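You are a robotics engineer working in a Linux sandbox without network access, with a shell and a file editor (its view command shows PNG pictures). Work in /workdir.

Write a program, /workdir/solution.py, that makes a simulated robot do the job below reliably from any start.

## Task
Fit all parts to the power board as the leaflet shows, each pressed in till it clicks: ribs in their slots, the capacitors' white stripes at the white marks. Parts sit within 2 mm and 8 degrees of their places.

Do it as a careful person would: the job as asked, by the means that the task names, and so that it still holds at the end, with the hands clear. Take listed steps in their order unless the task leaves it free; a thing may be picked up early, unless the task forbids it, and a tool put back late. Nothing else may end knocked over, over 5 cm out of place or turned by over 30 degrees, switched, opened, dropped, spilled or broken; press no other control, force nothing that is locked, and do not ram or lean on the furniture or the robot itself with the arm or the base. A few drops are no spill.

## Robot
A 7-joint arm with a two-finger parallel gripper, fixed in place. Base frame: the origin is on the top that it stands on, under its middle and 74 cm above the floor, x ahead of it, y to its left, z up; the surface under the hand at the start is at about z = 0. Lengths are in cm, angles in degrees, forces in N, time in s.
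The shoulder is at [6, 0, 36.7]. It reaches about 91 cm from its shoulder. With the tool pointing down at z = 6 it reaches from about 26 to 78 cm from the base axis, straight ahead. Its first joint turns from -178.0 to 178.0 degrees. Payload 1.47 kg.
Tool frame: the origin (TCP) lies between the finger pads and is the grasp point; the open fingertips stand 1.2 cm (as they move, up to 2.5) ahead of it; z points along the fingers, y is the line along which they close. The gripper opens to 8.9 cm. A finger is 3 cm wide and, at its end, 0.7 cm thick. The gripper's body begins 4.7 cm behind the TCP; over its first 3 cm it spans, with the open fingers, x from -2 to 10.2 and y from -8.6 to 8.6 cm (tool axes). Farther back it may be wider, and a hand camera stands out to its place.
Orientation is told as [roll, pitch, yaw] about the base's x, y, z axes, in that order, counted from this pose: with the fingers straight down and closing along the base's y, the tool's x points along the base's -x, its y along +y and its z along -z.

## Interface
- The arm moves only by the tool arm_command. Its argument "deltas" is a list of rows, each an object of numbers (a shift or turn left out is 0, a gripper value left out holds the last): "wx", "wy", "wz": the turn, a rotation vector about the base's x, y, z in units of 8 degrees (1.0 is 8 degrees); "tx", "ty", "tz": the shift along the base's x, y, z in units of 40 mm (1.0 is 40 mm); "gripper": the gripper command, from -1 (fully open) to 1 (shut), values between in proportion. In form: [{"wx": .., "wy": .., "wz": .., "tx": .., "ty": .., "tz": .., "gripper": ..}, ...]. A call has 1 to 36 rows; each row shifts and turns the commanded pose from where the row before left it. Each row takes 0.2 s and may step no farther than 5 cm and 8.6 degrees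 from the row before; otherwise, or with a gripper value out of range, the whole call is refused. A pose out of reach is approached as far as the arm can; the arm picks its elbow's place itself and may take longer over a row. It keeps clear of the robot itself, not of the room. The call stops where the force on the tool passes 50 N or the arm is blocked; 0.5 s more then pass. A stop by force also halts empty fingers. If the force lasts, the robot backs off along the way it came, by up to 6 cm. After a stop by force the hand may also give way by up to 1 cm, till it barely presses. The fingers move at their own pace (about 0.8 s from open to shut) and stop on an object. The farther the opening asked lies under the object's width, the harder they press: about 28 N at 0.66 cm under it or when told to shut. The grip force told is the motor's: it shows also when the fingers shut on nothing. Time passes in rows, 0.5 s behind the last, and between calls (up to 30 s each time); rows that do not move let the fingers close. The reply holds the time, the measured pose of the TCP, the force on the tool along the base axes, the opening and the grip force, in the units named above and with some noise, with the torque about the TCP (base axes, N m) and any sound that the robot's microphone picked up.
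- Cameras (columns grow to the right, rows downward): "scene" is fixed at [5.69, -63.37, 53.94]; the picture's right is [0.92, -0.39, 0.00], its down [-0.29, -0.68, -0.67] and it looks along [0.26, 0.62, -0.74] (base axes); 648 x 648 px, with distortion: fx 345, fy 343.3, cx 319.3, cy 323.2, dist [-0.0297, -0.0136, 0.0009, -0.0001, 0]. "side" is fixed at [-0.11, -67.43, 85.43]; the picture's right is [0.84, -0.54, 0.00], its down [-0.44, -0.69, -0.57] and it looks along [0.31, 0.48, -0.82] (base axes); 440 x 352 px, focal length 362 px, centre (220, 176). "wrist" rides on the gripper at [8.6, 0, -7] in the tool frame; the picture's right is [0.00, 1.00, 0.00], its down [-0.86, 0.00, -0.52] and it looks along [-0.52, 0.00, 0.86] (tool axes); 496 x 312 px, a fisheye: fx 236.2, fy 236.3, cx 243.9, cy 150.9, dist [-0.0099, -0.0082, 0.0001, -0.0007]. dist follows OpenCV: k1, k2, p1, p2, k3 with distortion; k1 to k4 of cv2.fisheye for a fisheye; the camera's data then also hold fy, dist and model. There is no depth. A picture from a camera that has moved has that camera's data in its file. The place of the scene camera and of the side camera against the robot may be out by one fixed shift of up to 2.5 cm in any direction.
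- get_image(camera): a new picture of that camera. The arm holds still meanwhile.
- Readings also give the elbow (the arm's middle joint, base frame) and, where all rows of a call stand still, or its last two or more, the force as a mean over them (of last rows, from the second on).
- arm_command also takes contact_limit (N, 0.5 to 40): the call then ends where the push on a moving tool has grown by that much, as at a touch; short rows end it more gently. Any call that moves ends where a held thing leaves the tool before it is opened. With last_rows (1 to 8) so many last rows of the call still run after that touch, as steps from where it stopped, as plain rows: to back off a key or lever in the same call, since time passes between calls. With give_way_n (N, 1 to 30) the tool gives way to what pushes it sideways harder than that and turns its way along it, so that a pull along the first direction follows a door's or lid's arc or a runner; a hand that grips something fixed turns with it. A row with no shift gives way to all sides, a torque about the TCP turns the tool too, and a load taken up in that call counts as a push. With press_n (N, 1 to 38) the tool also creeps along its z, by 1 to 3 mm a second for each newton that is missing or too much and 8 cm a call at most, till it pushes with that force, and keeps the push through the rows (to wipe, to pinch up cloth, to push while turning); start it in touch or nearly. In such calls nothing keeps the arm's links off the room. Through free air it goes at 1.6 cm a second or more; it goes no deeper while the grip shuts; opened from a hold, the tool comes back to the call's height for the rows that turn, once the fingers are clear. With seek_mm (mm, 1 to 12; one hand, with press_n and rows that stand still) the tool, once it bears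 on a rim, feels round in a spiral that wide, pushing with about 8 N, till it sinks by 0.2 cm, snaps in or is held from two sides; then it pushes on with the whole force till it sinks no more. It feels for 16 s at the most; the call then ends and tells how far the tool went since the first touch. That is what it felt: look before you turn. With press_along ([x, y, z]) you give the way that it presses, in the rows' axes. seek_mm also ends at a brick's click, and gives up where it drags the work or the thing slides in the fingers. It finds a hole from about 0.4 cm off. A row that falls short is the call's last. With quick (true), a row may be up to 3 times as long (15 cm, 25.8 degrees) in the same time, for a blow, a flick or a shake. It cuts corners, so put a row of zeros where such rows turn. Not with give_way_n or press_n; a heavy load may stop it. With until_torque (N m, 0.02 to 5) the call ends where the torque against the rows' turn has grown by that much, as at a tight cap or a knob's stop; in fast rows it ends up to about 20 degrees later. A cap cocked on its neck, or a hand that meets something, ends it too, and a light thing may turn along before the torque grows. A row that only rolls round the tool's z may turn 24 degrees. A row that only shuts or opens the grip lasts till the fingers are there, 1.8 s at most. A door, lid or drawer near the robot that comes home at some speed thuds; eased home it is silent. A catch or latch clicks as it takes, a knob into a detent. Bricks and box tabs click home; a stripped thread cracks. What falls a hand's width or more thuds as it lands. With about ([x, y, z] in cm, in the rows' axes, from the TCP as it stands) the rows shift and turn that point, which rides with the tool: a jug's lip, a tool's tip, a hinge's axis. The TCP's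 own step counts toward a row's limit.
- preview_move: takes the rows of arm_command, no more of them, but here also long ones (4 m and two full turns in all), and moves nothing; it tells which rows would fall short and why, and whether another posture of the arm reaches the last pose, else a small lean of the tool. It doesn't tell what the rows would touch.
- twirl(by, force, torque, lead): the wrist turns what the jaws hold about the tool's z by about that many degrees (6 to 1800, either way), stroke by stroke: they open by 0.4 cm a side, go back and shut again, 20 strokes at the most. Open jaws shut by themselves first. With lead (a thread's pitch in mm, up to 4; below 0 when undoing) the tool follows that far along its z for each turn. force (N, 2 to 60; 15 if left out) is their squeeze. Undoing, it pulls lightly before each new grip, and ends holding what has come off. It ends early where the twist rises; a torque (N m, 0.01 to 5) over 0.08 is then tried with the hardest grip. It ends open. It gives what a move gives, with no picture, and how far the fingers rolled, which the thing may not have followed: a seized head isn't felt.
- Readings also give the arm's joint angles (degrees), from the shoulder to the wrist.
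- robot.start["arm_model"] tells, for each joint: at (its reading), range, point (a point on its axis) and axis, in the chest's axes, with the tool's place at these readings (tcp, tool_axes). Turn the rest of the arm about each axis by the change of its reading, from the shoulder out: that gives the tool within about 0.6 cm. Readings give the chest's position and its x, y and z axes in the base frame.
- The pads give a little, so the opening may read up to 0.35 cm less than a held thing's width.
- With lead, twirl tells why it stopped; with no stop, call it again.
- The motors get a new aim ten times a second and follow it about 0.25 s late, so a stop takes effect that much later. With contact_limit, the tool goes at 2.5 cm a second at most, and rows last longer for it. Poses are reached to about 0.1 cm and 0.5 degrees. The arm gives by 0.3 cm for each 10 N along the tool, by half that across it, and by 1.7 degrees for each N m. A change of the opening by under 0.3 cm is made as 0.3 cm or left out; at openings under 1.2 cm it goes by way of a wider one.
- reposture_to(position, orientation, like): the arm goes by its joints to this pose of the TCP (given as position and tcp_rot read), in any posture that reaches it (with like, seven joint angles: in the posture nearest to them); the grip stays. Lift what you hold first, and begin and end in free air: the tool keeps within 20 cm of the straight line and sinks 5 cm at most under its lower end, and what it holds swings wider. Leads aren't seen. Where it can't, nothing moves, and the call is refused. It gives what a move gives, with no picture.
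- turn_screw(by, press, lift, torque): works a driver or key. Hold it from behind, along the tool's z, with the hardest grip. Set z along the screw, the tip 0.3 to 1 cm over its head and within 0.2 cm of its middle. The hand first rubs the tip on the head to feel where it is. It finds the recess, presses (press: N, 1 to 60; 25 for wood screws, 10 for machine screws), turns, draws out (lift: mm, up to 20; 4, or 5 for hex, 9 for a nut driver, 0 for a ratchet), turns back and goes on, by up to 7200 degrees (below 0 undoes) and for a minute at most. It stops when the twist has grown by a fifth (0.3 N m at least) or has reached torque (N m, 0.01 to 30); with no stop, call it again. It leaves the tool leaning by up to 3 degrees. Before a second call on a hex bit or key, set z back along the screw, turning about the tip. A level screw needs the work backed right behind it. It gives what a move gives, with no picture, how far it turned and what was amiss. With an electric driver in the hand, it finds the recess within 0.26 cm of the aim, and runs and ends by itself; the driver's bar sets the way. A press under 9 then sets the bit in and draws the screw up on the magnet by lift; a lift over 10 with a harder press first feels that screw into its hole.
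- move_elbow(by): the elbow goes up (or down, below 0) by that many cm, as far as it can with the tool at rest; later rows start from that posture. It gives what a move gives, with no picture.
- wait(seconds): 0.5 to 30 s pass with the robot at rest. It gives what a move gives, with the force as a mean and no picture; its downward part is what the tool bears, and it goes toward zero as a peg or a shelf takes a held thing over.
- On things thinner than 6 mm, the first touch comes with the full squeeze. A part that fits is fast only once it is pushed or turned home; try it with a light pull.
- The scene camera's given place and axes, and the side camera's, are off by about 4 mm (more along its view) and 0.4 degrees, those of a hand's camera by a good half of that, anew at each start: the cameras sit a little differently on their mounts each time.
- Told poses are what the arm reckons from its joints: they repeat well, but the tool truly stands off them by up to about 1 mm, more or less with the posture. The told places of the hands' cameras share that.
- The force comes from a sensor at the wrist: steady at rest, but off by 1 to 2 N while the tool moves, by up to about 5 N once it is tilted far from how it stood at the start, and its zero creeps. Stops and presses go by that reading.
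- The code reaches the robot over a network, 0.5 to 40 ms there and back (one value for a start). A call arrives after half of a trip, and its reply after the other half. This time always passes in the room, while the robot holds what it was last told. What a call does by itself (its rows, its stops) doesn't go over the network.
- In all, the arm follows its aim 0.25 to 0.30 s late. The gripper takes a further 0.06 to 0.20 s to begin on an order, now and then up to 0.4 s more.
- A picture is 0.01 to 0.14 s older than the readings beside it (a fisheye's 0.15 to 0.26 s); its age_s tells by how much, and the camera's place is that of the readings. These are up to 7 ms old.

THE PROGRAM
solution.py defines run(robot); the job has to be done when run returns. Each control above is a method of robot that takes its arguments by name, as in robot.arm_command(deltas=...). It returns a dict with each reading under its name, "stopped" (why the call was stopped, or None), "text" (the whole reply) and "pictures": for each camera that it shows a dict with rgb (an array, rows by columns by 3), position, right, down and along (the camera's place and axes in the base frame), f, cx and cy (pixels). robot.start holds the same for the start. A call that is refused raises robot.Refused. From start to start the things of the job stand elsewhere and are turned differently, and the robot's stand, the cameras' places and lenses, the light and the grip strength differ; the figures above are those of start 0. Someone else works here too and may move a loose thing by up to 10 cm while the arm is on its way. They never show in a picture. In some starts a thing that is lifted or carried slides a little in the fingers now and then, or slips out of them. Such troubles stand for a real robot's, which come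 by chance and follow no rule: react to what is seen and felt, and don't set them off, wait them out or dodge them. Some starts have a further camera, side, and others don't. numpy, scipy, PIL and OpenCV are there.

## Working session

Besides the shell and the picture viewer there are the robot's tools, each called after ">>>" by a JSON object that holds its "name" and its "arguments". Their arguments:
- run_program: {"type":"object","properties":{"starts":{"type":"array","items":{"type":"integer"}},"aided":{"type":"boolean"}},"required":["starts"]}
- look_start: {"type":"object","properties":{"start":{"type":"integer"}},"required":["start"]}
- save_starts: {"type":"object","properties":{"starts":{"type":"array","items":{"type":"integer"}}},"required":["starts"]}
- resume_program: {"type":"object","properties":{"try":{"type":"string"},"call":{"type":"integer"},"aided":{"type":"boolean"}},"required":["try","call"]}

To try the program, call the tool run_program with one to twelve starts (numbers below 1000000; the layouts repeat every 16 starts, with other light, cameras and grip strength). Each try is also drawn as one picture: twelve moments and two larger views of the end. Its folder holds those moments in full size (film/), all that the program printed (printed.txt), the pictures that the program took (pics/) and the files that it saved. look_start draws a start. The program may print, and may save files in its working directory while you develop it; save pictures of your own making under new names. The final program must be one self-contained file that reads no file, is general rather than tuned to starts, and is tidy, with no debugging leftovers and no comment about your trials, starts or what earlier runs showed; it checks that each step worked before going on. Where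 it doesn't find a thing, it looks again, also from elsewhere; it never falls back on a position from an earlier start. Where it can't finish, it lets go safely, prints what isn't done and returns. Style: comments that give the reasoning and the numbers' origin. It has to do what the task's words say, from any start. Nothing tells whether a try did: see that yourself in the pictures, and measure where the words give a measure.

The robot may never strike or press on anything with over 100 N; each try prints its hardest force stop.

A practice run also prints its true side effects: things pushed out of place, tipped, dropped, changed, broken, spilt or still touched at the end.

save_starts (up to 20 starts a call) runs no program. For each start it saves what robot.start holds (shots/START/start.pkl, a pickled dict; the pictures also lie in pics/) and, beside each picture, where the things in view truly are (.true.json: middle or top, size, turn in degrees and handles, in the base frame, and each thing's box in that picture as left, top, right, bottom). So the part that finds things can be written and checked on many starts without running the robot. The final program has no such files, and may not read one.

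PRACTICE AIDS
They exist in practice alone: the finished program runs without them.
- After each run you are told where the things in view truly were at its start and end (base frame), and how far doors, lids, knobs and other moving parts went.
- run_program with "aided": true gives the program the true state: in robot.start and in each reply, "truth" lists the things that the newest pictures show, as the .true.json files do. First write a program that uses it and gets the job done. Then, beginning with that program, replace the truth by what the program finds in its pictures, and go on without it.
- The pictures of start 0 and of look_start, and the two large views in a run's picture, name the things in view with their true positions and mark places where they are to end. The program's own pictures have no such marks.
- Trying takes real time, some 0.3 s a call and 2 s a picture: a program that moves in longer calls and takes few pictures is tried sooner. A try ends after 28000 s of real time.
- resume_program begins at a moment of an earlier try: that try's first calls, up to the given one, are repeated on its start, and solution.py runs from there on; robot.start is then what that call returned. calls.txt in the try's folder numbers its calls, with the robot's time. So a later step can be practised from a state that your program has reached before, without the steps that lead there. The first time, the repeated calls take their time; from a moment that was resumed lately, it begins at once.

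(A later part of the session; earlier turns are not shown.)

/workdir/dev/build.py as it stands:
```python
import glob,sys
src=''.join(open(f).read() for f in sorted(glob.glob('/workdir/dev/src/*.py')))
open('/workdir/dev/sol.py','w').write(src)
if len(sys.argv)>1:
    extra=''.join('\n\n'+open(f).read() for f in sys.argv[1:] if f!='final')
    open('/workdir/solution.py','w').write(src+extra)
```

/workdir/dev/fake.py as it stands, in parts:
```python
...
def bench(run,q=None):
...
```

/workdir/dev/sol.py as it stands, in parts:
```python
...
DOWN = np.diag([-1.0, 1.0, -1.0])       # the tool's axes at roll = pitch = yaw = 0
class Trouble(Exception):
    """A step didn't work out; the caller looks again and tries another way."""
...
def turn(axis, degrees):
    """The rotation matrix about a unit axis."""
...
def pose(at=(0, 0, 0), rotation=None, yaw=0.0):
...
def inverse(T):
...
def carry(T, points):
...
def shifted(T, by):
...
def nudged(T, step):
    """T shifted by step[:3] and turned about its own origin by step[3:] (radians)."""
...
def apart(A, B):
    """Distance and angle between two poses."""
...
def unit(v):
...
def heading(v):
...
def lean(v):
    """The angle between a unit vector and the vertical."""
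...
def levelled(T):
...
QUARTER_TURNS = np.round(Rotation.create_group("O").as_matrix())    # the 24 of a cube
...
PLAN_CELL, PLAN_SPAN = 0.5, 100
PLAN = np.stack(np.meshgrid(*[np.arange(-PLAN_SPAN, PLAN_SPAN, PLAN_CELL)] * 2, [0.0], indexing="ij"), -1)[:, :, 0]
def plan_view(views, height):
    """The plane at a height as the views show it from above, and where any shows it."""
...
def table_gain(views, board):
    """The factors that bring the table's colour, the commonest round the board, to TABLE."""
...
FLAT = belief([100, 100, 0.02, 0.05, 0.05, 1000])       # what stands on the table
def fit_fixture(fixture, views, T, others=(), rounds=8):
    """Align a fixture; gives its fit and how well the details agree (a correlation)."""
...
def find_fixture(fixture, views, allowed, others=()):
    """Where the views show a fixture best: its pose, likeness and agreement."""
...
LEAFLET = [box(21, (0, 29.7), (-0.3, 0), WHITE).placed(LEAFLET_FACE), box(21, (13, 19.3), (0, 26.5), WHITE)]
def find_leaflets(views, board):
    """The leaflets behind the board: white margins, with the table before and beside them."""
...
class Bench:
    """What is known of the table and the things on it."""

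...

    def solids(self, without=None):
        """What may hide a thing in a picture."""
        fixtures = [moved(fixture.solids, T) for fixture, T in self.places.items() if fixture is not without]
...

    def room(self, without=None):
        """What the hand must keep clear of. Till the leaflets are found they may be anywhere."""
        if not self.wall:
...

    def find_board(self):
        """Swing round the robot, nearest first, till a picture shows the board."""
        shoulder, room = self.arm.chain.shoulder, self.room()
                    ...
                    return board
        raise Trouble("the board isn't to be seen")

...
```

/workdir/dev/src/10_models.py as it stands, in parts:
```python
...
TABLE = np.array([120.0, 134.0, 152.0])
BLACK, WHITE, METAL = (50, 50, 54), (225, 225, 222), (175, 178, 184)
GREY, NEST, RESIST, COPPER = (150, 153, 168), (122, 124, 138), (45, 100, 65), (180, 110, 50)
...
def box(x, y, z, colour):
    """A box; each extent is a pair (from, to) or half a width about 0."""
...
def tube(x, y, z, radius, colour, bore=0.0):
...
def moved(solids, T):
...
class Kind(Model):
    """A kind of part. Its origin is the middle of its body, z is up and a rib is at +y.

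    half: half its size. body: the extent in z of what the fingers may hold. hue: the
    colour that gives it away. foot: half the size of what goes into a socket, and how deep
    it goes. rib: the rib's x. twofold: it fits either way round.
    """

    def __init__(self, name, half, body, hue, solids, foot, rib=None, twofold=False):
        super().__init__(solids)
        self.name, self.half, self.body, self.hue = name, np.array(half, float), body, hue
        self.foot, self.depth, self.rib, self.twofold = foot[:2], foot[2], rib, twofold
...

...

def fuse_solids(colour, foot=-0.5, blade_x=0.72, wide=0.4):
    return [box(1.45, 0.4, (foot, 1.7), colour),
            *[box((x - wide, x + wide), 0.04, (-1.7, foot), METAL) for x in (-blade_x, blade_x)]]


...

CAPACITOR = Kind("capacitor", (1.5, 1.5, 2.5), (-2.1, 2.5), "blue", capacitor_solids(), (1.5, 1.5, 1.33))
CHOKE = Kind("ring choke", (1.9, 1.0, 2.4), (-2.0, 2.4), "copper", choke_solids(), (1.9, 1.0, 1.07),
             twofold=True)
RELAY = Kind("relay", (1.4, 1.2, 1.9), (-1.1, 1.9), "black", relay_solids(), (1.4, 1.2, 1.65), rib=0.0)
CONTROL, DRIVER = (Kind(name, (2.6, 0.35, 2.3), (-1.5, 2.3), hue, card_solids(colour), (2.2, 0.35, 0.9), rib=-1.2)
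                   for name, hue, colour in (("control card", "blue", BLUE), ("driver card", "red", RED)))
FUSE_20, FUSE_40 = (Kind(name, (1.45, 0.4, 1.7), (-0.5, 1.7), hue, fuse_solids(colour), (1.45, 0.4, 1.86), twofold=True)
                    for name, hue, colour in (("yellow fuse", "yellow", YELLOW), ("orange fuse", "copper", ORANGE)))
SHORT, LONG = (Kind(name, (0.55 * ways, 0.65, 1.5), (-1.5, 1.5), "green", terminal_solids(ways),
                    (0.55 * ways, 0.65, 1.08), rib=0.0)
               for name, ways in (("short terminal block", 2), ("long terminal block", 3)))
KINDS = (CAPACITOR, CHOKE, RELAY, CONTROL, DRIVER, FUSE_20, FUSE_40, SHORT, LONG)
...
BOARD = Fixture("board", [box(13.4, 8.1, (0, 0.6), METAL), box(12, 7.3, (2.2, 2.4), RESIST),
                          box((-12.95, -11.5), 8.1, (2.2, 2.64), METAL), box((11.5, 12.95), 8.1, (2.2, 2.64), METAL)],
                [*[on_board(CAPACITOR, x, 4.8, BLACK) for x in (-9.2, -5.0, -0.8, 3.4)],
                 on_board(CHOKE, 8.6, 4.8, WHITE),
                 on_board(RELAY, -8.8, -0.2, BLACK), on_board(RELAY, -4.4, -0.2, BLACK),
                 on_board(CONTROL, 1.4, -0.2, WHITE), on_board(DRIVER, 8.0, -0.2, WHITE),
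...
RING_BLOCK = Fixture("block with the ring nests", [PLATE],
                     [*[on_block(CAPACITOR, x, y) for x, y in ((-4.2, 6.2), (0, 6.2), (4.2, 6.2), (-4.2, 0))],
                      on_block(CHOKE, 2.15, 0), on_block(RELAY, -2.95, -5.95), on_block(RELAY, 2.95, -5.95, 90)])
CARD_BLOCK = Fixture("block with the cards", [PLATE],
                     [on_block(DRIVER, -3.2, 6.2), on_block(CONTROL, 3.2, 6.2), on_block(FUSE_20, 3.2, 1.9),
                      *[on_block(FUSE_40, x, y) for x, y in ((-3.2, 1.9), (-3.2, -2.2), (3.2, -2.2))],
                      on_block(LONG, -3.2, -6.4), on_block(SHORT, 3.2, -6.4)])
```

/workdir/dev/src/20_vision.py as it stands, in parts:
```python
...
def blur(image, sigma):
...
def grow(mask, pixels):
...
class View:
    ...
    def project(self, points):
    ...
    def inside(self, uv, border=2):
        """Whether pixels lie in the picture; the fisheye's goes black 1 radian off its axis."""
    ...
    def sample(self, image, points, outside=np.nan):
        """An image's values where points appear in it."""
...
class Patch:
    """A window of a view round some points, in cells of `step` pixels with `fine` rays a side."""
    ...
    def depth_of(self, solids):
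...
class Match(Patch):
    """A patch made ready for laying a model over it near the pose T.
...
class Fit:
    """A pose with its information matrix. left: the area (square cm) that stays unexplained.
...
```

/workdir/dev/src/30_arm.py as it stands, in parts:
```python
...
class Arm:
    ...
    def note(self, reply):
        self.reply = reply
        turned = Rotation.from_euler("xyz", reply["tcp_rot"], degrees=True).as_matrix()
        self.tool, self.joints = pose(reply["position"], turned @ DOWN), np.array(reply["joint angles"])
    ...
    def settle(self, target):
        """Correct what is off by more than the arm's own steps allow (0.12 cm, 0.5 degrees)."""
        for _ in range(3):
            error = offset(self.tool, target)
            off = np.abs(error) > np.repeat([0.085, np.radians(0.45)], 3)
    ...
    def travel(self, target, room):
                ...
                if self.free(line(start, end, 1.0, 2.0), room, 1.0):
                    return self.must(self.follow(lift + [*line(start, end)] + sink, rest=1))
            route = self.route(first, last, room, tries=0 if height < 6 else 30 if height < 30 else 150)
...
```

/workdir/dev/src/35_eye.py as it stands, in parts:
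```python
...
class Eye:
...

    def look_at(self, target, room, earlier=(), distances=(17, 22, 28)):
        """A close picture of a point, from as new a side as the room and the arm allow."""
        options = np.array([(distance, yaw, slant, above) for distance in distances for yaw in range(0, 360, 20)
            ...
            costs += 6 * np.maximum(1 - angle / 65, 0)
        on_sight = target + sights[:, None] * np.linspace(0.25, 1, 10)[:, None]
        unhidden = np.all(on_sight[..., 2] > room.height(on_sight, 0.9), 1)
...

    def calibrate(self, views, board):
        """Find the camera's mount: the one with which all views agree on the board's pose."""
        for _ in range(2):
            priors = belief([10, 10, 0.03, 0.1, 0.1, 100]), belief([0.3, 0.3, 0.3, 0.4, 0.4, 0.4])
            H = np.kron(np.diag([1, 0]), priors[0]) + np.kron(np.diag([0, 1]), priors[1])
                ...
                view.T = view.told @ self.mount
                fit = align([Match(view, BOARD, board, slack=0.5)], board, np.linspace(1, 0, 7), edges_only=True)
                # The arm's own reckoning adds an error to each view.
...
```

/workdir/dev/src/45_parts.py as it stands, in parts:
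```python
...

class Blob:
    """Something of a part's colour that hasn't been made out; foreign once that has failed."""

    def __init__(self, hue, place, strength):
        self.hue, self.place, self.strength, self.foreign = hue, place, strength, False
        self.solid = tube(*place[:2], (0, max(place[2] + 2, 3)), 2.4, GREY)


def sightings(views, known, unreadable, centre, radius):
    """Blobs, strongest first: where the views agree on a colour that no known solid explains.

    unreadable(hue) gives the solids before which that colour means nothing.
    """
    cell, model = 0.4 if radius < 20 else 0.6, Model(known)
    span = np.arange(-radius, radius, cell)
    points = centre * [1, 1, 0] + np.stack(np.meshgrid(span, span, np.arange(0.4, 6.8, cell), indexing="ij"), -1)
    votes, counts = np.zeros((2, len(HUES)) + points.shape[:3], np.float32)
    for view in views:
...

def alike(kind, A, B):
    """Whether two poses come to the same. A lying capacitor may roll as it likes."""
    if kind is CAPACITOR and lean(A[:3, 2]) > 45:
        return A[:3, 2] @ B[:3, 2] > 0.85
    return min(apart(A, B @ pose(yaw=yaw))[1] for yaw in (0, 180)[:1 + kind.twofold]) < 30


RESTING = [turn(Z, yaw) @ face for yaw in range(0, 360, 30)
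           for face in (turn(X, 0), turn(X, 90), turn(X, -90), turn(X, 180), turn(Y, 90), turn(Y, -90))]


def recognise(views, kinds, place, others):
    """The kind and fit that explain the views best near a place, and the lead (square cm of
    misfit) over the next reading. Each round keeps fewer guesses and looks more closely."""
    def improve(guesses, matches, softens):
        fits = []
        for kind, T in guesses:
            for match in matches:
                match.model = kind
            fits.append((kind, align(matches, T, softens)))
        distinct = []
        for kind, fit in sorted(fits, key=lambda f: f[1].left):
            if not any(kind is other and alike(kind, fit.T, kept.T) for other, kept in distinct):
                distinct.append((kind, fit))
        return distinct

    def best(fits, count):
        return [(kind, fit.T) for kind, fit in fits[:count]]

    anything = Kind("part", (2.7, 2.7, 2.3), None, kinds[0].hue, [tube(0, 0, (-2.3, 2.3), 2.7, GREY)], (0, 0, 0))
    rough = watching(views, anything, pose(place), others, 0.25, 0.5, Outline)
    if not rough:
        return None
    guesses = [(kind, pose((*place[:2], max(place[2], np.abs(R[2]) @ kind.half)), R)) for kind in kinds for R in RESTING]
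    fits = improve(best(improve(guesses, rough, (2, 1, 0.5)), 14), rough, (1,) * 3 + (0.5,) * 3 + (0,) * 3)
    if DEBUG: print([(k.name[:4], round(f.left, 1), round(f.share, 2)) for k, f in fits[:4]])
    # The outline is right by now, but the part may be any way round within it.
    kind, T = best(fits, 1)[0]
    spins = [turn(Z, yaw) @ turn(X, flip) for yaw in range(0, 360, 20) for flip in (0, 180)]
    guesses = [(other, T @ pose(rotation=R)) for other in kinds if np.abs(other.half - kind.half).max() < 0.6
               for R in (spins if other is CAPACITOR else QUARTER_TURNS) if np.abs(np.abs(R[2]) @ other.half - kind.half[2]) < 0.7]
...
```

View /workdir/v/m.png

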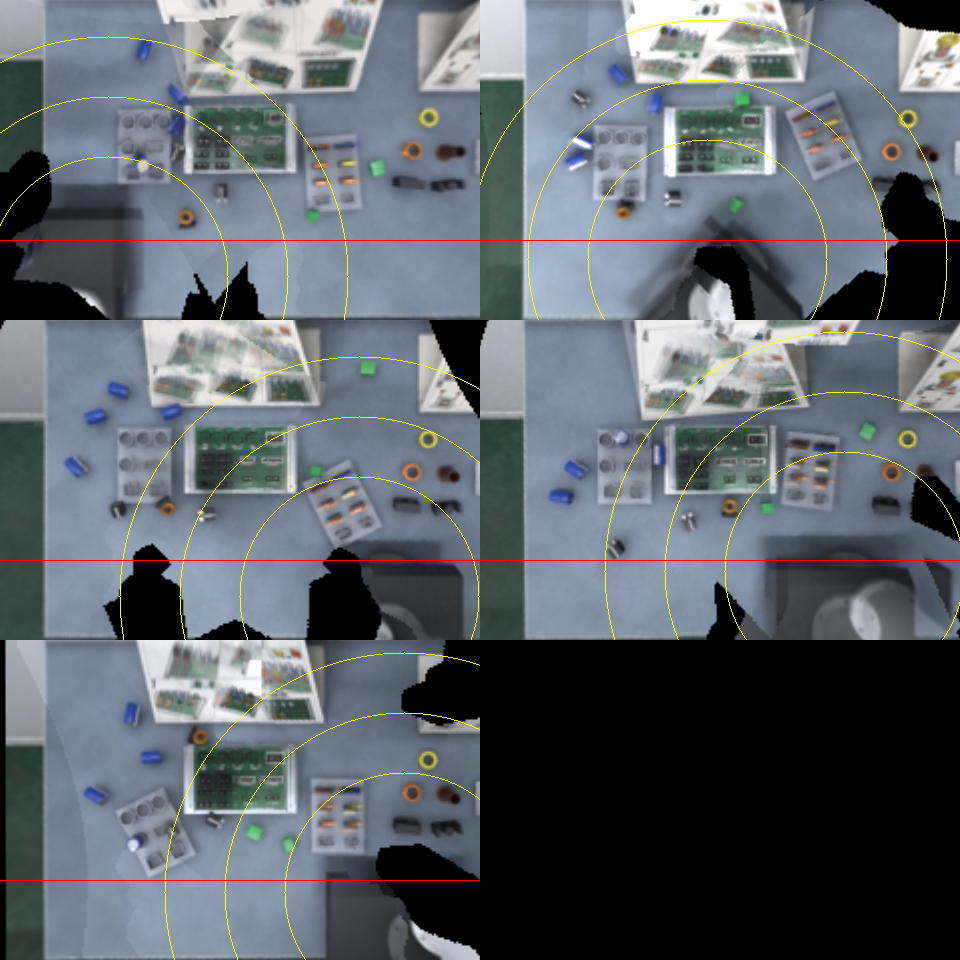

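```bash
cd /workdir/dev; python3 - <<'E'
def sub(f,a,b,n=1):
    s=open('src/'+f).read(); assert s.count(a)>=1,(f,a); open('src/'+f,'w').write(s.replace(a,b))
sub('10_models.py','''def fuse_solids(colour, foot=-0.5, blade_x=0.72, wide=0.4):
    return [box(1.45, 0.4, (foot, 1.7), colour),
            *[box((x - wide, x + wide), 0.04, (-1.7, foot), METAL) for x in (-blade_x, blade_x)]]
''','''def fuse_solids(colour):
    return [box(1.45, 0.4, (-0.35, 1.7), colour),
            *[box((x - 0.4, x + 0.4), 0.04, (-1.7, -0.35), METAL) for x in (-0.8, 0.8)]]
''')
s=open('src/10_models.py').read()
import re
s=s.replace('''    half: half its size. body: the extent in z of what the fingers may hold. hue: the
    colour that gives it away. foot: half the size of what goes into a socket, and how deep
    it goes. rib: the rib's x. twofold: it fits either way round.''','''    half: half its size. hue: the colour that gives it away. foot: half the size of what goes
    into a socket, and how deep it goes. rib: the rib's x. twofold: it fits either way round.''')
s=s.replace('name, half, body, hue, solids','name, half, hue, solids').replace('self.name, self.half, self.body, self.hue = name, np.array(half, float), body, hue','self.name, self.half, self.hue = name, np.array(half, float), hue')
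for b in ('(-2.1, 2.5), "blue"','(-2.0, 2.4), "copper"','(-1.1, 1.9), "black"','(-1.5, 2.3), hue','(-0.5, 1.7), hue','(-1.5, 1.5), "green"'):
    assert b in s,b; s=s.replace(b,b[b.index(')')+3:])
open('src/10_models.py','w').write(s)
s=open('src/45_parts.py').read()
i=s.index('class Blob'); j=s.index('def sightings')
s=s[:i]+'''class Blob:
    """Something of a part's colour that hasn't been made out."""

    def __init__(self, hue, place, strength):
        self.hue, self.place, self.strength = hue, place, strength
        self.solid = tube(*place[:2], (0, max(place[2] + 2, 3)), 2.4, GREY)
        self.real = strength > (0.2 if hue == "black" else 0.08)        # shadows pass for a weak black


class Part:
    """A part. sure: its pose is beyond doubt. socket: the one that it has been pressed into."""

    def __init__(self, kind, T, sure):
        self.kind, self.T, self.sure, self.socket = kind, T, sure, None


'''+s[j:]
i=s.index('def alike')
s=s[:i]+'''def alike(kind, A, B):
    """Whether two poses come to the same. A lying capacitor may roll as it likes, and
    which end of a terminal block is its top is settled by screws_seen."""
    if kind is CAPACITOR and lean(A[:3, 2]) > 45:
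        return A[:3, 2] @ B[:3, 2] > 0.85
    same = [pose()] + [pose(yaw=180)] * kind.twofold + [END_OVER_END] * (kind in (SHORT, LONG))
    return min(apart(A, B @ other)[1] for other in same) < 30


END_OVER_END = pose(rotation=turn(Y, 180))


def screws_seen(views, kind, T, others):
    """Above 0 where T has a terminal block's screws at the right end, below 0 if at the other.

    The least green fifth of an end is 0.2 as green as the rest with screws, 0.85 without.
    """
    strip = np.stack(np.meshgrid(np.linspace(-1, 1, 15) * (kind.half[0] - 0.25), np.linspace(-0.3, 0.3, 5), 1.5), -1)
    evidence = 0
    for view in views:
        facing = unit(view.T[:3, 3] - T[:3, 3]) @ T[:3, 2]
        points = carry(T, strip.reshape(-1, 3) * np.sign(facing))
        front = view.sample(Patch(view).depth_of(others + view.hand), points, 0)
        if abs(facing) > 0.35 and np.all(front > np.linalg.norm(points - view.T[:3, 3], axis=1) - 0.3):
            r, g, b = np.moveaxis(blur(view.image, 0.5), -1, 0)
            least, most = np.percentile(view.sample((2 * g - r - b) / (r + g + b + 20), points), (20, 85))
            if most > 0.25:
                evidence += np.sign(facing) * (abs(facing) - 0.25) * (0.58 - max(least, 0) / most)
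    return evidence


RESTING = [turn(Z, yaw) @ face for yaw in range(0, 360, 30)
           for face in (turn(X, 0), turn(X, 90), turn(X, -90), turn(X, 180), turn(Y, 90), turn(Y, -90))]
FITS = 0.48     # a part in its true pose has a share of 0.1 to 0.45, in a false one mostly over 0.55


def improve(guesses, matches, softens):
    """Align each guess (kind, pose); gives the distinct results as (kind, fit), best first."""
    fits, distinct = [], []
    for kind, T in guesses:
        for match in matches:
            match.model = kind
        fits.append((kind, align(matches, T, softens)))
    for kind, fit in sorted(fits, key=lambda f: f[1].left):
        if not any(kind is other and alike(kind, fit.T, kept.T) for other, kept in distinct):
            distinct.append((kind, fit))
    return distinct


def leading(fits, count):
    return [(kind, fit.T) for kind, fit in fits[:count]]


def rough_guesses(views, kinds, place, others, way):
    """The likeliest kinds and poses near a place, from every way that they could rest."""
    anything = Kind("part", (2.7, 2.7, 2.3), kinds[0].hue, [tube(0, 0, (-2.3, 2.3), 2.7, GREY)], (0, 0, 0))
    matches = watching(views, anything, pose(place), others, 0.25, 0.5, way)
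    guesses = [(kind, pose((*place[:2], max(place[2], np.abs(R[2]) @ kind.half)), R)) for kind in kinds for R in RESTING]
    fits = improve(guesses, matches, (2, 1, 0.5))
    return leading(improve(leading(fits, 14), matches, np.repeat((1, 0.5, 0), 3)), 3)


def recognise(views, kinds, guesses, others):
    """The first guess has the outline right, but the part may be any way round within it.
    Gives the part that explains the views best, and its share."""
    kind, T = guesses[0]
    spins = [turn(Z, yaw) @ turn(X, flip) for yaw in range(0, 360, 20) for flip in (0, 180)]
    guesses = guesses + [(other, T @ pose(rotation=R)) for other in kinds if np.abs(other.half - kind.half).max() < 0.6
                         for R in (spins if other is CAPACITOR else QUARTER_TURNS)
                         if abs(np.abs(R[2]) @ other.half - kind.half[2]) < 0.7]
    matches = [m for way in (Match, Outline) for m in watching(views, kind, T, others, 0.14, 0.6, way)]
    fits = improve(leading(improve(guesses, matches, (0.5, 0)), 4), matches, (0.5, 0, 0, 0, 0))
    kind, T = leading(fits, 1)[0]
    sure = len(fits) == 1 or fits[1][1].left > fits[0][1].left + 0.4
    if kind in (SHORT, LONG):
        screws = screws_seen(views, kind, T, others)
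        T, sure = T if screws > 0 else T @ END_OVER_END, sure and abs(screws) > 0.07
    fit = align(watching(views, kind, T, others, 0.07), T, (0.5, 0, 0, 0))
    return Part(kind, fit.T, sure and fit.share < FITS and fit.shown > 4), fit.share


def steadied(kind, T, floor):
    """The pose made exactly level, if it's within a fit's error of resting flat on the floor
    (a lying choke or card never does), else None."""
    k = np.abs(T[2, :3]).argmax()
    up, height = T[:3, k] * np.sign(T[2, k]), kind.half[k]
    if kind is CAPACITOR and k < 2:
        up = unit(Z - T[2, 2] * T[:3, 2])
    if lean(up) > 5 or abs(T[2, 3] - floor - height) > 0.3 or k < 2 and kind in (CHOKE, CONTROL, DRIVER):
        return None
    return nudged(T, np.r_[0, 0, floor + height - T[2, 3], np.cross(up, Z)])
'''
open('src/45_parts.py','w').write(s)
sub('35_eye.py','''    def look_at(self, target, room, earlier=(), distances=(17, 22, 28)):
        """A close picture of a point, from as new a side as the room and the arm allow."""''','''    def look_at(self, target, room, earlier=(), distances=(17, 22, 28), axis=None):
        """A close picture of a point, from as new a side as the room and the arm allow,
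        and along an axis if one is given."""''')
sub('35_eye.py','''        on_sight = target''','''        if axis is not None:
            costs += 25 * np.maximum(0.72 - np.abs(unit(sights) @ axis), 0)
        on_sight = target''')
sub('35_eye.py','''    def calibrate(self, views, board):''','''    def calibrate(self, views, board, others):''')
sub('35_eye.py','Match(view, BOARD, board, slack=0.5)','Match(view, BOARD, board, others, slack=0.5)')
sub('35_eye.py','''        for _ in range(2):
            priors''','''        for _ in range(3):
            priors''')
sub('30_arm.py','''                    return self.must(self.follow(lift + [*line(start, end)] + sink, rest=1))''','''                    # The arm follows late, so it waits a row at each corner.
                    return self.must(self.follow(lift + lift[-1:] + [*line(start, end), end] + sink, rest=1))''')
sub('30_arm.py','''        self.reply = reply
''','')
E
cat > src/50_bench.py <<'E'


# ---------------------------------------------------------------------------- bench

# The robot's own stand, its foot and the pole on the stand (from the scene camera).
STAND = [box((-15, 13), (-14, 20), (0, 10), BLACK), tube(6, 0, (0, 30), 7.5, WHITE), tube(-12, 17, (0, 90), 6, BLACK)]
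# Places to look over, in the board's frame: along it, and further round where that isn't enough.
ALONG = [(-30, 3, 0), (-11, -7, 0), (11, -7, 0), (30, 3, 0)]
ROUND = [(38, 14, 0), (25, -22, 0), (0, -25, 0), (-30, -22, 0), (-38, 16, 0)]


def across(a, b):
    return np.linalg.norm(np.subtract(a, b)[..., :2], axis=-1)


class Bench:
    """What is known of the table and the things on it."""

    def __init__(self, arm, eye):
        self.arm, self.eye = arm, eye
        self.places, self.leaflets, self.wall = {}, [], []
        self.parts, self.blobs, self.examined = [], [], []
        self.table = self.bare = None       # masks over PLAN

    def solids(self, without=None):
        """What may hide a thing in a picture."""
        fixtures = [moved(fixture.solids, T) for fixture, T in self.places.items() if fixture is not without]
        parts = [moved(part.kind.solids, part.T) for part in self.parts if part is not without]
        return sum(fixtures + parts, STAND[:1] + self.leaflets)

    def room(self, without=()):
        """What the hand must keep clear of. Till the leaflets are found they may be anywhere."""
        if not self.wall:
            return Room(STAND + [tube(6, 0, (0, 27), 95, WHITE)])
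        fixtures = [moved(fixture.hull, T) for fixture, T in self.places.items()]
        parts = [moved(part.kind.solids, part.T) for part in self.parts if part not in without]
        blobs = [blob.solid for blob in self.blobs if blob.real and blob not in without]
        return Room(sum(fixtures + parts, STAND + self.leaflets + self.wall + blobs))

    def loose(self):
        return [part for part in self.parts if not part.socket]

    def set_board(self, T):
        self.places[BOARD] = T
        for part in self.parts:
            if part.socket:
                part.T = T @ part.socket.seat

    def nest_at(self, place, kinds):
        """The kind and seat of a nest or socket at a place, for one of these kinds."""
        for fixture, T in self.places.items():
            for socket in fixture.sockets:
                if socket.kind in kinds and across((T @ socket.seat)[:3, 3], place) < 1.3:
                    return socket.kind, T @ socket.seat
        return None, None

    def find_board(self):
        """Swing round the robot, nearest first, till a picture shows the board."""
        shoulder, room = self.arm.chain.shoulder, self.room()
        here = heading(self.arm.tool[:3, 3] - shoulder)
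        for radius in (38, 52):
            for azimuth in sorted(range(-105, 106, 35), key=lambda a: abs(a - here)):
                place = shoulder * [1, 1, 0] + turn(Z, azimuth) @ X * radius
                view = self.eye.overlook(place, room, furthest=48)
                view.gain = TABLE[1] / np.percentile(view.rgb[..., 1], 70)
                board, _, agreement = find_fixture(BOARD, [view], across(PLAN, place) < 28)
                if agreement > 0.38:        # the board gives 0.5 and more, other things under 0.3
                    self.eye.gain = table_gain([view], board)
                    return board
        raise Trouble("the board isn't to be seen")

    def survey(self, widely=False):
        """Look over the table from above, forget what was loose and find it all anew."""
        board, room = self.places[BOARD] if self.places else self.find_board(), self.room()
        places = carry(board, ALONG + ROUND * widely)
        if across(places[0], self.arm.tool[:3, 3]) > across(places[-1], self.arm.tool[:3, 3]):
            places = places[::-1]
        views = [self.eye.overlook(place, room) for place in places]
        self.eye.gain = table_gain(views, board)
        for view in views:
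            view.gain = self.eye.gain
        self.parts, self.examined = [part for part in self.parts if part.socket], []
        self.find_fixtures(views, board)
        self.map_table(views)
        self.blobs = self.sightings(views, board[:3, 3], 55)
        board, close, room = self.places[BOARD], [], self.room()
        for x in (-5, 5, 5, -5):
            close.append(self.eye.look_at(carry(board, (x, 0, 3)), room, close, distances=(22, 27)))
        self.set_board(self.eye.calibrate(close, board, self.solids(without=BOARD)))
        for view in views + close:
            view.T = view.told @ self.eye.mount
        self.blobs = self.sightings(views + close, board[:3, 3], 55)
        for block in (CARD_BLOCK, RING_BLOCK):
            if block in self.places:
                self.examine_block(block)

    def find_fixtures(self, views, board):
        fitted = [solid for part in self.parts for solid in moved(part.kind.solids, part.T)]
        nearest = sorted(views, key=lambda view: apart(view.T, board)[0])[:2]
        fit, agreement = fit_fixture(BOARD, nearest, board, fitted)
        if agreement < 0.3:
            elsewhere, _, better = find_fixture(BOARD, views, across(PLAN, board[:3, 3]) < 15)
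            fit.T = elsewhere if better > agreement else fit.T
        self.places = {}
        self.set_board(board := levelled(fit.T))
        leaflets = [T for T, contrast in find_leaflets(views, board) if contrast > 0.2]
        self.leaflets = [solid for T in leaflets for solid in moved(LEAFLET, T)]
        # The leaflets stand with their backs to a wall.
        back = max([carry(inverse(board), T[:3, 3])[1] for T in leaflets] + [12]) + 19.5
        self.wall = moved([box(110, (back, back + 8), (0, 90), WHITE)], board)
        x, y, _ = np.moveaxis(carry(inverse(board), PLAN), -1, 0)
        beside = (np.abs(x) < 45) & (y > -28) & (y < 18) & ((np.abs(x) > 18) | (y < -13))
        for block in (RING_BLOCK, CARD_BLOCK):
            T, likeness, agreement = find_fixture(block, views, beside, self.solids())
            if likeness + agreement > 0.65:
                self.places[block] = T
                beside &= across(PLAN, T[:3, 3]) > 12

    def map_table(self, views):
        """Bare table has the table's hue, in light or shade; the table is the hull of that."""
        plan, seen = plan_view(views, 0)
        ratio = np.log((blur(plan, 1) + 1) / TABLE)
        self.bare = ~grow(~(seen & (np.ptp(ratio, axis=-1) < 0.12) & (np.abs(ratio.mean(-1) + 0.2) < 0.6)), 2)
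        regions, _ = ndimage.label(self.bare)
        sizes = np.bincount(regions.ravel()) * PLAN_CELL ** 2
        self.bare &= sizes[regions] > 150
        self.table = np.zeros(self.bare.shape, np.uint8)
        if self.bare.any():
            cv2.fillConvexPoly(self.table, cv2.convexHull(cv2.findNonZero(np.uint8(self.bare))), 1)

    def sightings(self, views, centre, radius):
        def unreadable(hue):
            return self.leaflets + (moved(BOARD.frame, self.places[BOARD]) if hue == "black" else [])

        return [blob for blob in sightings(views, self.solids(), unreadable, centre, radius)
                if across(blob.place, centre) < radius - 1
                and self.table[tuple(np.clip((blob.place[:2] + PLAN_SPAN) / PLAN_CELL, 0, len(PLAN) - 1).astype(int))]]

    def examine_block(self, block):
        views, room, centre = [], self.room(), carry(self.places[block], 2 * Z)
        for _ in range(3):
            views.append(self.eye.look_at(centre, room, views, distances=(21, 26, 31)))
        self.places[block] = levelled(fit_fixture(block, views, self.places[block], self.solids(without=block))[0].T)
        self.digest(views, centre, 14)
        self.places[block] = levelled(fit_fixture(block, views, self.places[block], self.solids(without=block))[0].T)

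    def examine(self, place):
        """Look at a place from three sides, and from more while a part there is in doubt."""
        self.examined.append(place)
        views, room, axis = [], self.room(), None
        for count in range(1, 7):
            views.append(self.eye.look_at(place, room, views, axis=axis))
            if count >= 3:
                self.digest(views[-4:], place, 9)
                there = [part for part in self.loose() if across(part.T[:3, 3], place) < 2.5]
                unknown = [blob for blob in self.blobs if blob.real and across(blob.place, place) < 2.5]
                if all(part.sure for part in there) and (there or not unknown or count > 3):
                    break
                axis = there[0].T[:3, 2] if there and lean(there[0].T[:3, 2]) > 45 else None

    def digest(self, views, centre, radius):
        """Bring what is known round a place up to date with close views of it."""
        for part in self.loose():
            if across(part.T[:3, 3], centre) < radius - 1:
                fit = self.refit(part, views, 0.5) if part.sure else None
                if fit is None or fit.share > FITS and fit.shown > 4 or apart(fit.T, part.T)[0] > 0.7:
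                    self.parts.remove(part)
                elif fit.share < FITS:
                    part.T = fit.T
        tried = []
        for _ in range(3):
            blobs, found = self.sightings(views, centre, radius), []
            for blob in blobs:
                if blob.strength > 0.2 and all(across(blob.place, place) > 2 for place in tried):
                    part = self.make_out(blob, views)
                    tried.append(blob.place if part is None else part.T[:3, 3])
                    if part is not None:
                        self.parts.append(part)
                        found.append(part)
            for part in found:      # each fits better once its neighbours are known
                part.T = self.refit(part, views, 0.3).T
            if not found:
                break
        self.blobs = blobs + [blob for blob in self.blobs if across(blob.place, centre) > radius - 1
                              and all(across(blob.place, part.T[:3, 3]) > 2 for part in self.loose())]

    def make_out(self, blob, views):
        """The part that a blob is, or None. A nest there says what to try first."""
        kinds, others = [kind for kind in KINDS if kind.hue == blob.hue], self.solids()
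        views = [view for view in views if view.inside(view.project(blob.place), 25)]
        if len(views) < 2:
            return None
        nested, seat = self.nest_at(blob.place, kinds)
        readings = [recognise(views, [nested], [(nested, seat)], others)] if nested else []
        for way in (Outline, Match):
            if not any(share < FITS for _, share in readings):
                readings.append(recognise(views, kinds, rough_guesses(views, kinds, blob.place, others, way), others))
        part, share = min(readings, key=lambda reading: reading[1])
        apart_from_all = all(apart(part.T, other.T)[0] > 1.2 for other in self.parts)
        return part if share < FITS + 0.07 and apart_from_all else None

    def refit(self, part, views, doubt):
        """Fit a part that is within about doubt cm of its pose; level, if it rests flat."""
        matches = watching(views, part.kind, part.T, self.solids(without=part), 0.06, doubt + 0.2)
        prior = belief(doubt * np.array([1, 1, 1, 15, 15, 15]))
        if not matches:
            return Fit(part.T, 0 * prior, np.zeros(3))
        fit = align(matches, part.T, (1, 1, 0.5, 0, 0, 0), (part.T, prior))
        _, seat = self.nest_at(fit.T[:3, 3], [part.kind])
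        level = steadied(part.kind, fit.T, 0 if seat is None else seat[2, 3] - part.kind.half[2])
        return fit if level is None else align(matches, level, (0, 0, 0), (level, FLAT + belief([1, 1, 1, 9, 9, 9])))

    def spots(self, room, count=3):
        """Places on the bare table, with room round them, that the arm reaches with ease."""
        free = self.bare & (room.height(PLAN) == 0)
        space = ndimage.distance_transform_edt(free) * PLAN_CELL
        costs = np.abs(across(PLAN, self.arm.chain.shoulder) - 46) / 10 + np.maximum(8 - space, 0) / 2
        costs += across(PLAN, self.places[BOARD][:3, 3]) / 40 + 100 * (space < 3.5)
        spots = []
        while len(spots) < count and costs.min() < 100:
            spots.append((PLAN.reshape(-1, 3)[costs.argmin()], costs.min()))
            costs[across(PLAN, spots[-1][0]) < 10] = 100
        return spots
E
cat > src/55_plan.py <<'E'


# ------------------------------------------------------------------------- planning

@functools.lru_cache(maxsize=None)
def grasps_of(kind):
    """The ways to hold a kind of part: the tool's poses in its frame, the widths, and costs.

    Both pads must bear, well inside their edges, on the widest thing between them. A wide
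    patch near the part's middle holds best; pins and blades are a last resort.
    """
    points, found = skin(kind.solids, 0.2), []
    for closing, first, extra in ((X, Z, 0), (Z, X, 1.5), (Y, Z, 0))[:3 - (kind is CAPACITOR)]:
        for angle in range(0, 360, 15):
            ahead = turn(closing, angle) @ first
            R = np.array([np.cross(closing, ahead), closing, ahead]).T
            x, y, z = (points @ R).T
            for side, deep in itertools.product(np.linspace(-1.2, 1.2, 5), np.arange(-1.5, 2.2, 0.2)):
                within = np.minimum(np.minimum(1.5 - np.abs(x - side), deep - z), z - deep + 3.8)
                if within.max() < 0.2:
                    continue
                faces = y[within > -0.12].min(), y[within > -0.12].max()
                patches = [np.c_[x, z][(within > 0.15) & (np.abs(y - face) < 0.04)] for face in faces]
                if min(map(len, patches)) < 4:
                    continue
                hold, middles = min(np.sqrt(p.var(0).sum()) for p in patches), [p.mean(0) for p in patches]
                if hold > 0.22 and across(*middles) < 0.6:
                    width, middle = faces[1] - faces[0], np.mean(middles, 0)
                    G = pose(R @ (side, np.mean(faces), deep - tip_reach(width)), R)
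                    cost = extra + 0.6 / hold + 0.2 * np.linalg.norm(middle) + 0.4 * abs(side - middle[0])
                    found += [(G @ pose(yaw=flip), round(width, 1), cost) for flip in (0, 180)]
    return tuple(np.array(column) for column in zip(*found))


def roll_of(part):
    """The turn about its axis that brings a lying capacitor's y up."""
    return pose(yaw=heading(part.T[2, :2]) - 90 if part.kind is CAPACITOR else 0)


def grasps_on(part):
    """A capacitor is round: lying, it's held about level; on end, from any side."""
    G, widths, costs = grasps_of(part.kind)
    if part.kind is not CAPACITOR:
        return G, widths, costs
    if abs(part.T[2, 2]) < 0.9:
        spins = [(roll_of(part) @ pose(yaw=yaw), abs(yaw) / 20) for yaw in (0, -20, 20)]
    else:
        steep = G[:, 2, 2] * np.sign(part.T[2, 2]) < (-0.8 if part.T[2, 2] > 0 else -0.4)
        G, widths, costs = G[steep], widths[steep], costs[steep]
        spins = [(pose(yaw=yaw), 0) for yaw in range(0, 180, 15)]
    return (np.vstack([spin @ G for spin, _ in spins]), np.tile(widths, len(spins)),
            np.hstack([costs + extra for _, extra in spins]))


MARGINS, TIGHTNESS = (0, 0.1, 0.25, 0.4, 0.6), (1e3, 2.5, 0.9, 0.3, 0)      # cm, and what each costs


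def opening_for(width, margin):
    return width + 2 * margin + 0.3


def margins_at(room, tools, widths):
    """The widest margin that the hand keeps at each pose, opened by as much; 0 for none."""
    kept = np.zeros(len(tools))
    for width in np.unique(widths):
        left = np.flatnonzero(widths == width)
        for margin in MARGINS[1:]:
            left = left[room.takes_hand(tools[left], width, opening_for(width, margin), margin)]
            kept[left] = margin
    return kept


def way_out(tool):
    """The steepest way up along which the pads keep their distance from a part's sides."""
    return unit(Z - tool[2, 1] * tool[:3, 1])


class Goal:
    """Where a part is to go: on the table, or into a fixture's socket."""

    def __init__(self, T, cost=0.0, fixture=None, socket=None):
        self.T, self.cost, self.fixture, self.socket = T, cost, fixture, socket


class Move:
    """A grasp G (the tool in the part's frame) with its margin, and the goal that it serves."""

    def __init__(self, cost, part, G, width, margin, goal):
        self.cost, self.part, self.G, self.width, self.margin, self.goal = cost, part, G, width, margin, goal


class Planner:
    """Chooses grasps and goals. failed: tool poses at which a grasp has gone wrong."""

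    def __init__(self, bench):
        self.bench, self.chain, self.failed = bench, bench.arm.chain, []

    def effort(self, tool, room):
        posture, cost = self.chain.best(tool, room, step=8.0)
        if posture is not None and posture[3] > 130:    # a folded arm must also be able to rise
            cost = max(cost, self.chain.best(shifted(tool, 5 * Z), room, step=8.0)[1])
        return cost / 2

    def next_move(self, part, socket, without=()):
        """Into the socket if it stands upright; else stand it up; else lay it where that can be done."""
        room = self.bench.room(without=(part, *without))
        seat = self.bench.places[BOARD] @ socket.seat
        seats = [Goal(seat @ pose(yaw=yaw), 0, BOARD, socket) for yaw in (0, 180)[:1 + part.kind.twofold]]
        move = self.choose(part, seats, room, steepest=31) if lean(part.T[:3, 2]) < 20 else None
        if move is None:
            move = self.choose(part, self.stands(part, room), room, base=4)
        return self.lay_aside(part, room) if move is None or move.cost > 13 and self.lay_aside(part, room) else move

    def lay_aside(self, part, room):
        moves = [self.choose(part, goals, room, base=8) for goals in self.beds(part, room)]
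        return min(filter(None, moves), key=lambda move: move.cost, default=None)

    def stands(self, part, room):
        """Places to stand a part up. A capacitor is too unsteady on its pins without a ring round it."""
        if part.kind is not CAPACITOR:
            return [Goal(pose(spot + part.kind.half[2] * Z, yaw=yaw), cost / 2)
                    for spot, cost in self.bench.spots(room) for yaw in range(0, 360, 30)]
        goals = []
        for fixture, place in self.bench.places.items():
            for socket in fixture.sockets:
                seat = place @ socket.seat
                empty = room.height(seat[:3, 3], 1.0) < seat[2, 3] - 1 and across(seat[:3, 3], part.T[:3, 3]) > 1
                if socket.kind is CAPACITOR and empty:
                    above = min(self.effort(pose(seat[:3, 3] + 3 * Z, turn(Z, yaw) @ DOWN), room) for yaw in (0, 120, 240))
                    cost = min(above, 5) + 4 * (fixture is BOARD)
                    goals += [Goal(seat @ pose(yaw=yaw), cost, fixture, socket) for yaw in range(0, 360, 24)]
        return goals

    def beds(self, part, room):
        """For each side that a part can lie on, places where a leaning hand can take it up."""
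        spots, points = self.bench.spots(room), skin(part.kind.solids, 1.0)
        sides = [(turn(X, 90), 0), (turn(X, -90), 1.5 * (part.kind.rib is not None)), (turn(Y, 90), 1.5), (turn(Y, -90), 1.5)]
        for R, extra in sides[:2] if part.kind in (CHOKE, CONTROL, DRIVER) else sides:
            goals, height = [], -(points @ R[2]).min()
            for (spot, cost), yaw in itertools.product(spots, range(0, 360, 45)):
                T = pose(spot + height * Z, turn(Z, yaw) @ R)
                leaning = pose(spot + 3 * Z, turn(Z, heading(-T[:3, 2])) @ turn(Y, -58) @ DOWN)
                goals.append(Goal(T @ inverse(roll_of(part)), extra + cost / 2 + self.effort(leaning, room)))
            yield goals

    def choose(self, part, goals, room, steepest=70, base=0):
        """The cheapest move to one of the goals (which all lean alike), or None."""
        if not goals:
            return None
        G, widths, costs = grasps_on(part)
        leans = [lean(-(T @ G)[:, :3, 2]) for T in (part.T, goals[0].T)]
        able = (leans[0] < 70) & (leans[1] < steepest) & (np.abs((part.T @ G)[:, 2, 1]) < 0.65)
        costs = base + costs + (leans[0] / 60) ** 2 + (leans[1] / 10 if steepest < 45 else (leans[1] / 45) ** 2)
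        G, widths, costs = G[able], widths[able], costs[able]
        tools = part.T @ G
        margins = margins_at(room, tools, widths)
        for n in np.flatnonzero((margins > 0) & (np.abs(tools[:, 2, 1]) > 0.1)):
            path = line(tools[n], shifted(tools[n], 3 * way_out(tools[n])), 1.0)
            margins[n] = min(margins[n], margins_at(room, path, np.full(len(path), widths[n])).min())
        costs += np.interp(margins, MARGINS, TIGHTNESS)
        for tool in self.failed:
            near = np.linalg.norm(tools[:, :3, 3] - tool[:3, 3], axis=1) < 2.5
            costs += 2 * (near & (np.einsum("nij,ij->n", tools[:, :3, :3], tool[:3, :3]) > 2.88))
        # Grasps that point the same way cost the arm about the same.
        ways = np.unique(np.round(G[:, :3, :3], 2).reshape(-1, 9) + 0.0, axis=0, return_inverse=True)[1].ravel()
        for way in np.unique(ways[margins > 0]):
            same = np.flatnonzero(ways == way)
            costs[same] += self.effort(tools[same[costs[same].argmin()]], room)
        best = Move(100, *[None] * 5)
        for goal in sorted(goals, key=lambda goal: goal.cost):
            left, tried = np.flatnonzero(costs + goal.cost < best.cost), set()
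            totals = costs[left] + goal.cost + np.interp(margins_at(room, goal.T @ G[left], widths[left]), MARGINS, TIGHTNESS)
            for total, n in sorted(zip(totals, left)):
                if total < best.cost and ways[n] not in tried:
                    tried.add(ways[n])
                    total += self.effort(goal.T @ G[n], room)
                    if total < best.cost:
                        best = Move(total, part, G[n], widths[n], margins[n], goal)
        return best if best.part else None
E
python3 build.py; cat > t24.py <<'E'
from t13 import *
def prep(run):
    b,info,V=load(run); over=[V[n] for n in info['over']]; close=V[info['over'][-1]+1:info['over'][-1]+5]
    b.map_table(over); b.blobs=b.sightings(over+close,b.places[BOARD][:3,3],55); return b,info,V
def terr(p,TR):
    c=[t for t in TR if t['name']==p.kind.name]; tr=min(c,key=lambda t:np.linalg.norm(p.T[:3,3]-t['centre'])); T=truthT(tr,p.kind)
    return '%s%s err %s tilt %.0f/%d yaw %.0f'%(p.kind.name[:5],'' if p.sure else '?',np.round(p.T[:3,3]-T[:3,3],2),lean(p.T[:3,2]),tr['tilt'],(heading(p.T[:3,0])-tr['yaw']+180)%360-180)
if __name__=='__main__':
  for run in sys.argv[1:]:
    b,info,V=prep(run); print(run); B=b.places[BOARD]
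    used=set(); o=[]
    for tr in info['truth']:
        k=[k for k in KINDS if k.name==tr['name']]
        if not k: continue
        c=[x for x in b.blobs if x.hue==k[0].hue and np.linalg.norm((x.place-tr['centre'])[:2])<2.5]; used|=set(c)
        o.append('%s:%s'%(tr['name'][:3],'/'.join('%.2f'%(x.strength) for x in c) or 'MISSED'))
    print('  ',' '.join(o)); print('   other',' '.join('%s%.2f(%d,%d)'%(x.hue[:3],x.strength,*carry(inverse(B),x.place)[:2]) for x in b.blobs if x not in used and x.real))
    t=time.time()
    for tag in dict.fromkeys(v.tag for v in V if v.tag!='survey'):
        vs=[v for v in V if v.tag==tag]
        b.digest(vs,np.array(tag),9)
    print('  %.0fs'%(time.time()-t))
    for p in b.parts: print('  ',terr(p,info['truth']))
    print('   left',' '.join('%s%.2f(%d,%d)'%(x.hue[:3],x.strength,*carry(inverse(B),x.place)[:2]) for x in b.blobs if x.real))
    pickle.dump(([(p.kind.name,p.T,p.sure) for p in b.parts],[(x.hue,x.place,x.strength) for x in b.blobs],b.bare,b.table),open('st_%s.pkl'%run,'wb'))
E
(python3 t24.py 010_start12 012_start1 > a.txt 2>&1 &  python3 t24.py 012_start6 012_start9 > b.txt 2>&1; wait; cat a.txt b.txt)
```

```text
010_start12
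   cap:0.55 cap:0.64 cap:0.71 cap:0.41 rin:0.65 rel:0.59 rel:0.48/0.41 con:0.08 dri:0.23 ora:0.30 ora:0.36 yel:0.26 ora:0.32 sho:0.49 lon:0.56
   other bla0.54(48,-11) cop0.50(41,-2) bla0.47(38,-9) yel0.43(45,5) red0.40(50,-3) bla0.23(48,-2) yel0.23(42,5) bla0.23(48,18) bla0.20(53,-3) red0.14(48,-3)
  98s
   capac err [-0.07  0.04 -0.01] tilt 2/0 yaw 2
   relay? err [-11.57  -3.83   0.77] tilt 154/94 yaw -167
   capac err [-0.12 -0.13 -0.05] tilt 90/90 yaw 90
   capac err [ 0.12  0.04 -0.09] tilt 104/105 yaw -27
   capac err [-0.1  -0.06 -0.02] tilt 90/90 yaw -0
   relay err [ 0.    0.02 -0.  ] tilt 94/94 yaw -0
   relay err [-4.76  7.29 -0.63] tilt 88/94 yaw 175
   relay? err [-5.66 -4.84 -0.42] tilt 41/94 yaw -87
   relay? err [-0.35  3.34 -1.18] tilt 141/94 yaw -92
   relay err [-9.8   0.61 -0.66] tilt 65/94 yaw 35
   relay err [-0.04  0.04 -0.02] tilt 90/90 yaw -0
   short err [-0.06 -0.01 -0.03] tilt 61/62 yaw 1
   relay? err [24.29 -2.04 -1.52] tilt 76/90 yaw 92
   drive err [-0.06 -0.06 -0.02] tilt 0/0 yaw 0
   contr err [-0.06  0.   -0.02] tilt 0/0 yaw 0
   orang err [-0.05  0.07 -0.05] tilt 0/2 yaw 0
   yello err [-0.06  0.01 -0.05] tilt 0/2 yaw 0
   long ? err [-0.04 -0.04 -0.09] tilt 90/90 yaw -0
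   relay? err [44.78  2.62 -0.36] tilt 83/90 yaw -99
   left cop0.34(-12,-18) bla0.27(-13,14) bla0.25(-14,6) bla0.54(48,-11) cop0.50(41,-2) yel0.43(45,5) red0.40(50,-3) cop0.36(26,-9) cop0.32(19,-9) bla0.23(48,-2) yel0.23(42,5) bla0.23(48,18) bla0.20(53,-3) red0.14(48,-3)
012_start1
   cap:0.59 cap:0.36 cap:0.72 cap:0.30 rin:0.24 rel:0.59 rel:0.27/0.16 con:0.08 dri:0.12 ora:0.34 ora:0.31 yel:0.28 ora:0.28 sho:0.54 lon:0.64
   other bla0.47(-23,-15) cop0.44(41,-1) yel0.44(45,4) red0.39(51,-3) cop0.39(43,-2) bla0.36(51,-10) bla0.25(-21,-47) bla0.25(-22,-44) bla0.23(45,-7) cop0.20(49,-3) yel0.18(43,5) blu0.12(-19,15)
  65s
   capac err [-0.1  -0.16 -0.05] tilt 90/90 yaw -1
   capac err [ 0.01 -0.13 -0.03] tilt 90/90 yaw 1
   relay err [-0.09 -0.11 -0.  ] tilt 90/90 yaw -1
   capac err [-0.13  0.04 -0.01] tilt 90/90 yaw 90
   ring  err [-0.06 -0.06 -0.06] tilt 104/104 yaw 179
   capac err [-0.05 -0.17  0.01] tilt 90/90 yaw 90
   relay err [ 0.   -0.1   0.04] tilt 90/90 yaw -0
   short err [-0.08 -0.09 -0.08] tilt 90/90 yaw 1
   long  err [-0.15 -0.13 -0.06] tilt 77/77 yaw -0
   drive err [-0.11 -0.04  0.03] tilt 0/0 yaw -1
   contr err [-0.08 -0.07  0.02] tilt 0/0 yaw -1
   yello err [-0.15 -0.04 -0.01] tilt 5/2 yaw -1
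   orang err [-0.08 -0.06 -0.04] tilt 0/2 yaw -1
   left cop0.44(41,-1) yel0.44(45,4) red0.39(51,-3) cop0.39(43,-2) bla0.36(51,-10) cop0.31(28,0) cop0.28(23,-1) bla0.25(-21,-47) bla0.25(-22,-44) bla0.23(45,-7) cop0.20(49,-3) yel0.18(43,5)
012_start6
   cap:0.67 cap:0.54 cap:0.67 cap:0.49 rin:0.45 rel:0.55 rel:0.14 con:0.19 dri:0.29 ora:0.18 ora:0.31 yel:0.07 ora:0.35 sho:0.61 lon:0.54
   other bla0.58(48,-11) cop0.55(41,-2) yel0.48(44,5) red0.39(51,-3) bla0.35(-18,-9) bla0.35(17,-44) bla0.35(-6,-40) bla0.32(-29,-43) bla0.31(-27,-39) bla0.20(38,-9) blu0.16(-30,-33) yel0.11(40,3) blu0.10(0,-34) gre0.10(7,0) gre0.10(9,0)
  62s
   capac err [-0.1   0.19 -0.07] tilt 90/90 yaw 89
   capac err [-0.13  0.08 -0.04] tilt 90/90 yaw 90
   capac err [-0.1   0.15 -0.06] tilt 90/90 yaw 90
   relay err [-0.11  0.13 -0.09] tilt 64/65 yaw 0
   ring  err [-0.01  0.09  0.01] tilt 110/109 yaw 180
   capac err [-0.04  0.05 -0.03] tilt 90/90 yaw 179
   relay err [-0.04  0.04 -0.01] tilt 90/90 yaw -0
   short err [-0.07  0.13 -0.04] tilt 102/103 yaw 1
   drive err [-0.11  0.02  0.02] tilt 0/0 yaw -0
   contr err [-0.1  -0.05  0.02] tilt 0/0 yaw -0
   orang err [-0.04 -0.07 -0.03] tilt 0/2 yaw -1
   yello err [-0.05 -0.06 -0.  ] tilt 0/2 yaw -0
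   long ? err [ 0.06  0.05 -0.05] tilt 90/90 yaw 0
   left bla0.58(48,-11) cop0.55(41,-2) yel0.48(44,5) red0.39(51,-3) bla0.35(17,-44) bla0.35(-6,-40) cop0.35(23,-14) bla0.32(-29,-43) cop0.31(29,-11) bla0.31(-27,-39) bla0.20(38,-9) blu0.16(-30,-33) yel0.11(40,3) blu0.10(0,-34) gre0.10(7,0) gre0.10(9,0)
012_start9
   cap:0.51 cap:0.26 cap:0.55 cap:0.67 rin:0.63 rel:0.49 rel:0.47 con:MISSED dri:0.34 ora:0.19 ora:0.36 yel:0.13 ora:0.36 sho:0.55 lon:0.26/0.25
   other bla0.48(50,-11) bla0.47(38,-10) cop0.43(41,-3) red0.33(50,-3) bla0.31(49,-3) bla0.31(49,-3) bla0.30(4,-39) bla0.26(19,23) bla0.25(20,23) bla0.24(8,-44) bla0.24(20,4) bla0.23(6,-44) bla0.23(21,18) bla0.23(8,-29) bla0.23(21,18) bla0.21(7,-39) yel0.19(43,6) yel0.18(47,4) cop0.17(50,-3) yel0.13(44,6)
  85s
   capac err [-0.03  0.01 -0.12] tilt 90/90 yaw 89
   capac err [-0.18  0.22 -0.06] tilt 90/90 yaw 89
   relay err [-0.04  0.08 -0.03] tilt 90/90 yaw -1
   capac err [-0.03  0.07 -0.02] tilt 0/0 yaw -3
   capac err [ 0.07  0.1  -0.03] tilt 90/90 yaw -0
   relay? err [19.63 11.41  0.42] tilt 128/90 yaw -127
   relay? err [20.09  4.99 -2.61] tilt 158/90 yaw 73
   relay? err [19.66  8.47  0.51] tilt 175/90 yaw -20
   relay err [-0.01  0.08 -0.03] tilt 90/90 yaw -1
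   ring  err [-0.01  0.1  -0.09] tilt 94/93 yaw -1
   relay? err [  6.32 -11.58  -2.37] tilt 132/90 yaw -24
   short err [ 0.03  0.22 -0.1 ] tilt 90/90 yaw -1
   contr err [ 0.06  0.09 -0.04] tilt 0/0 yaw -0
   drive err [ 0.07  0.23 -0.05] tilt 0/0 yaw -0
   orang err [ 0.09  0.18 -0.1 ] tilt 0/2 yaw -0
   yello err [-0.08  0.25 -0.1 ] tilt 6/2 yaw 0
   long  err [ 0.08  0.1  -0.17] tilt 90/90 yaw -1
   left bla0.48(50,-11) bla0.47(38,-10) cop0.43(41,-3) cop0.36(19,-3) cop0.36(25,-4) red0.33(50,-3) bla0.31(49,-3) bla0.31(49,-3) bla0.30(4,-39) bla0.26(19,23) bla0.25(20,23) bla0.24(8,-44) bla0.23(6,-44) bla0.23(21,18) bla0.23(8,-29) bla0.23(21,18) bla0.21(7,-39) yel0.18(47,4) cop0.17(50,-3) yel0.13(44,6)
```

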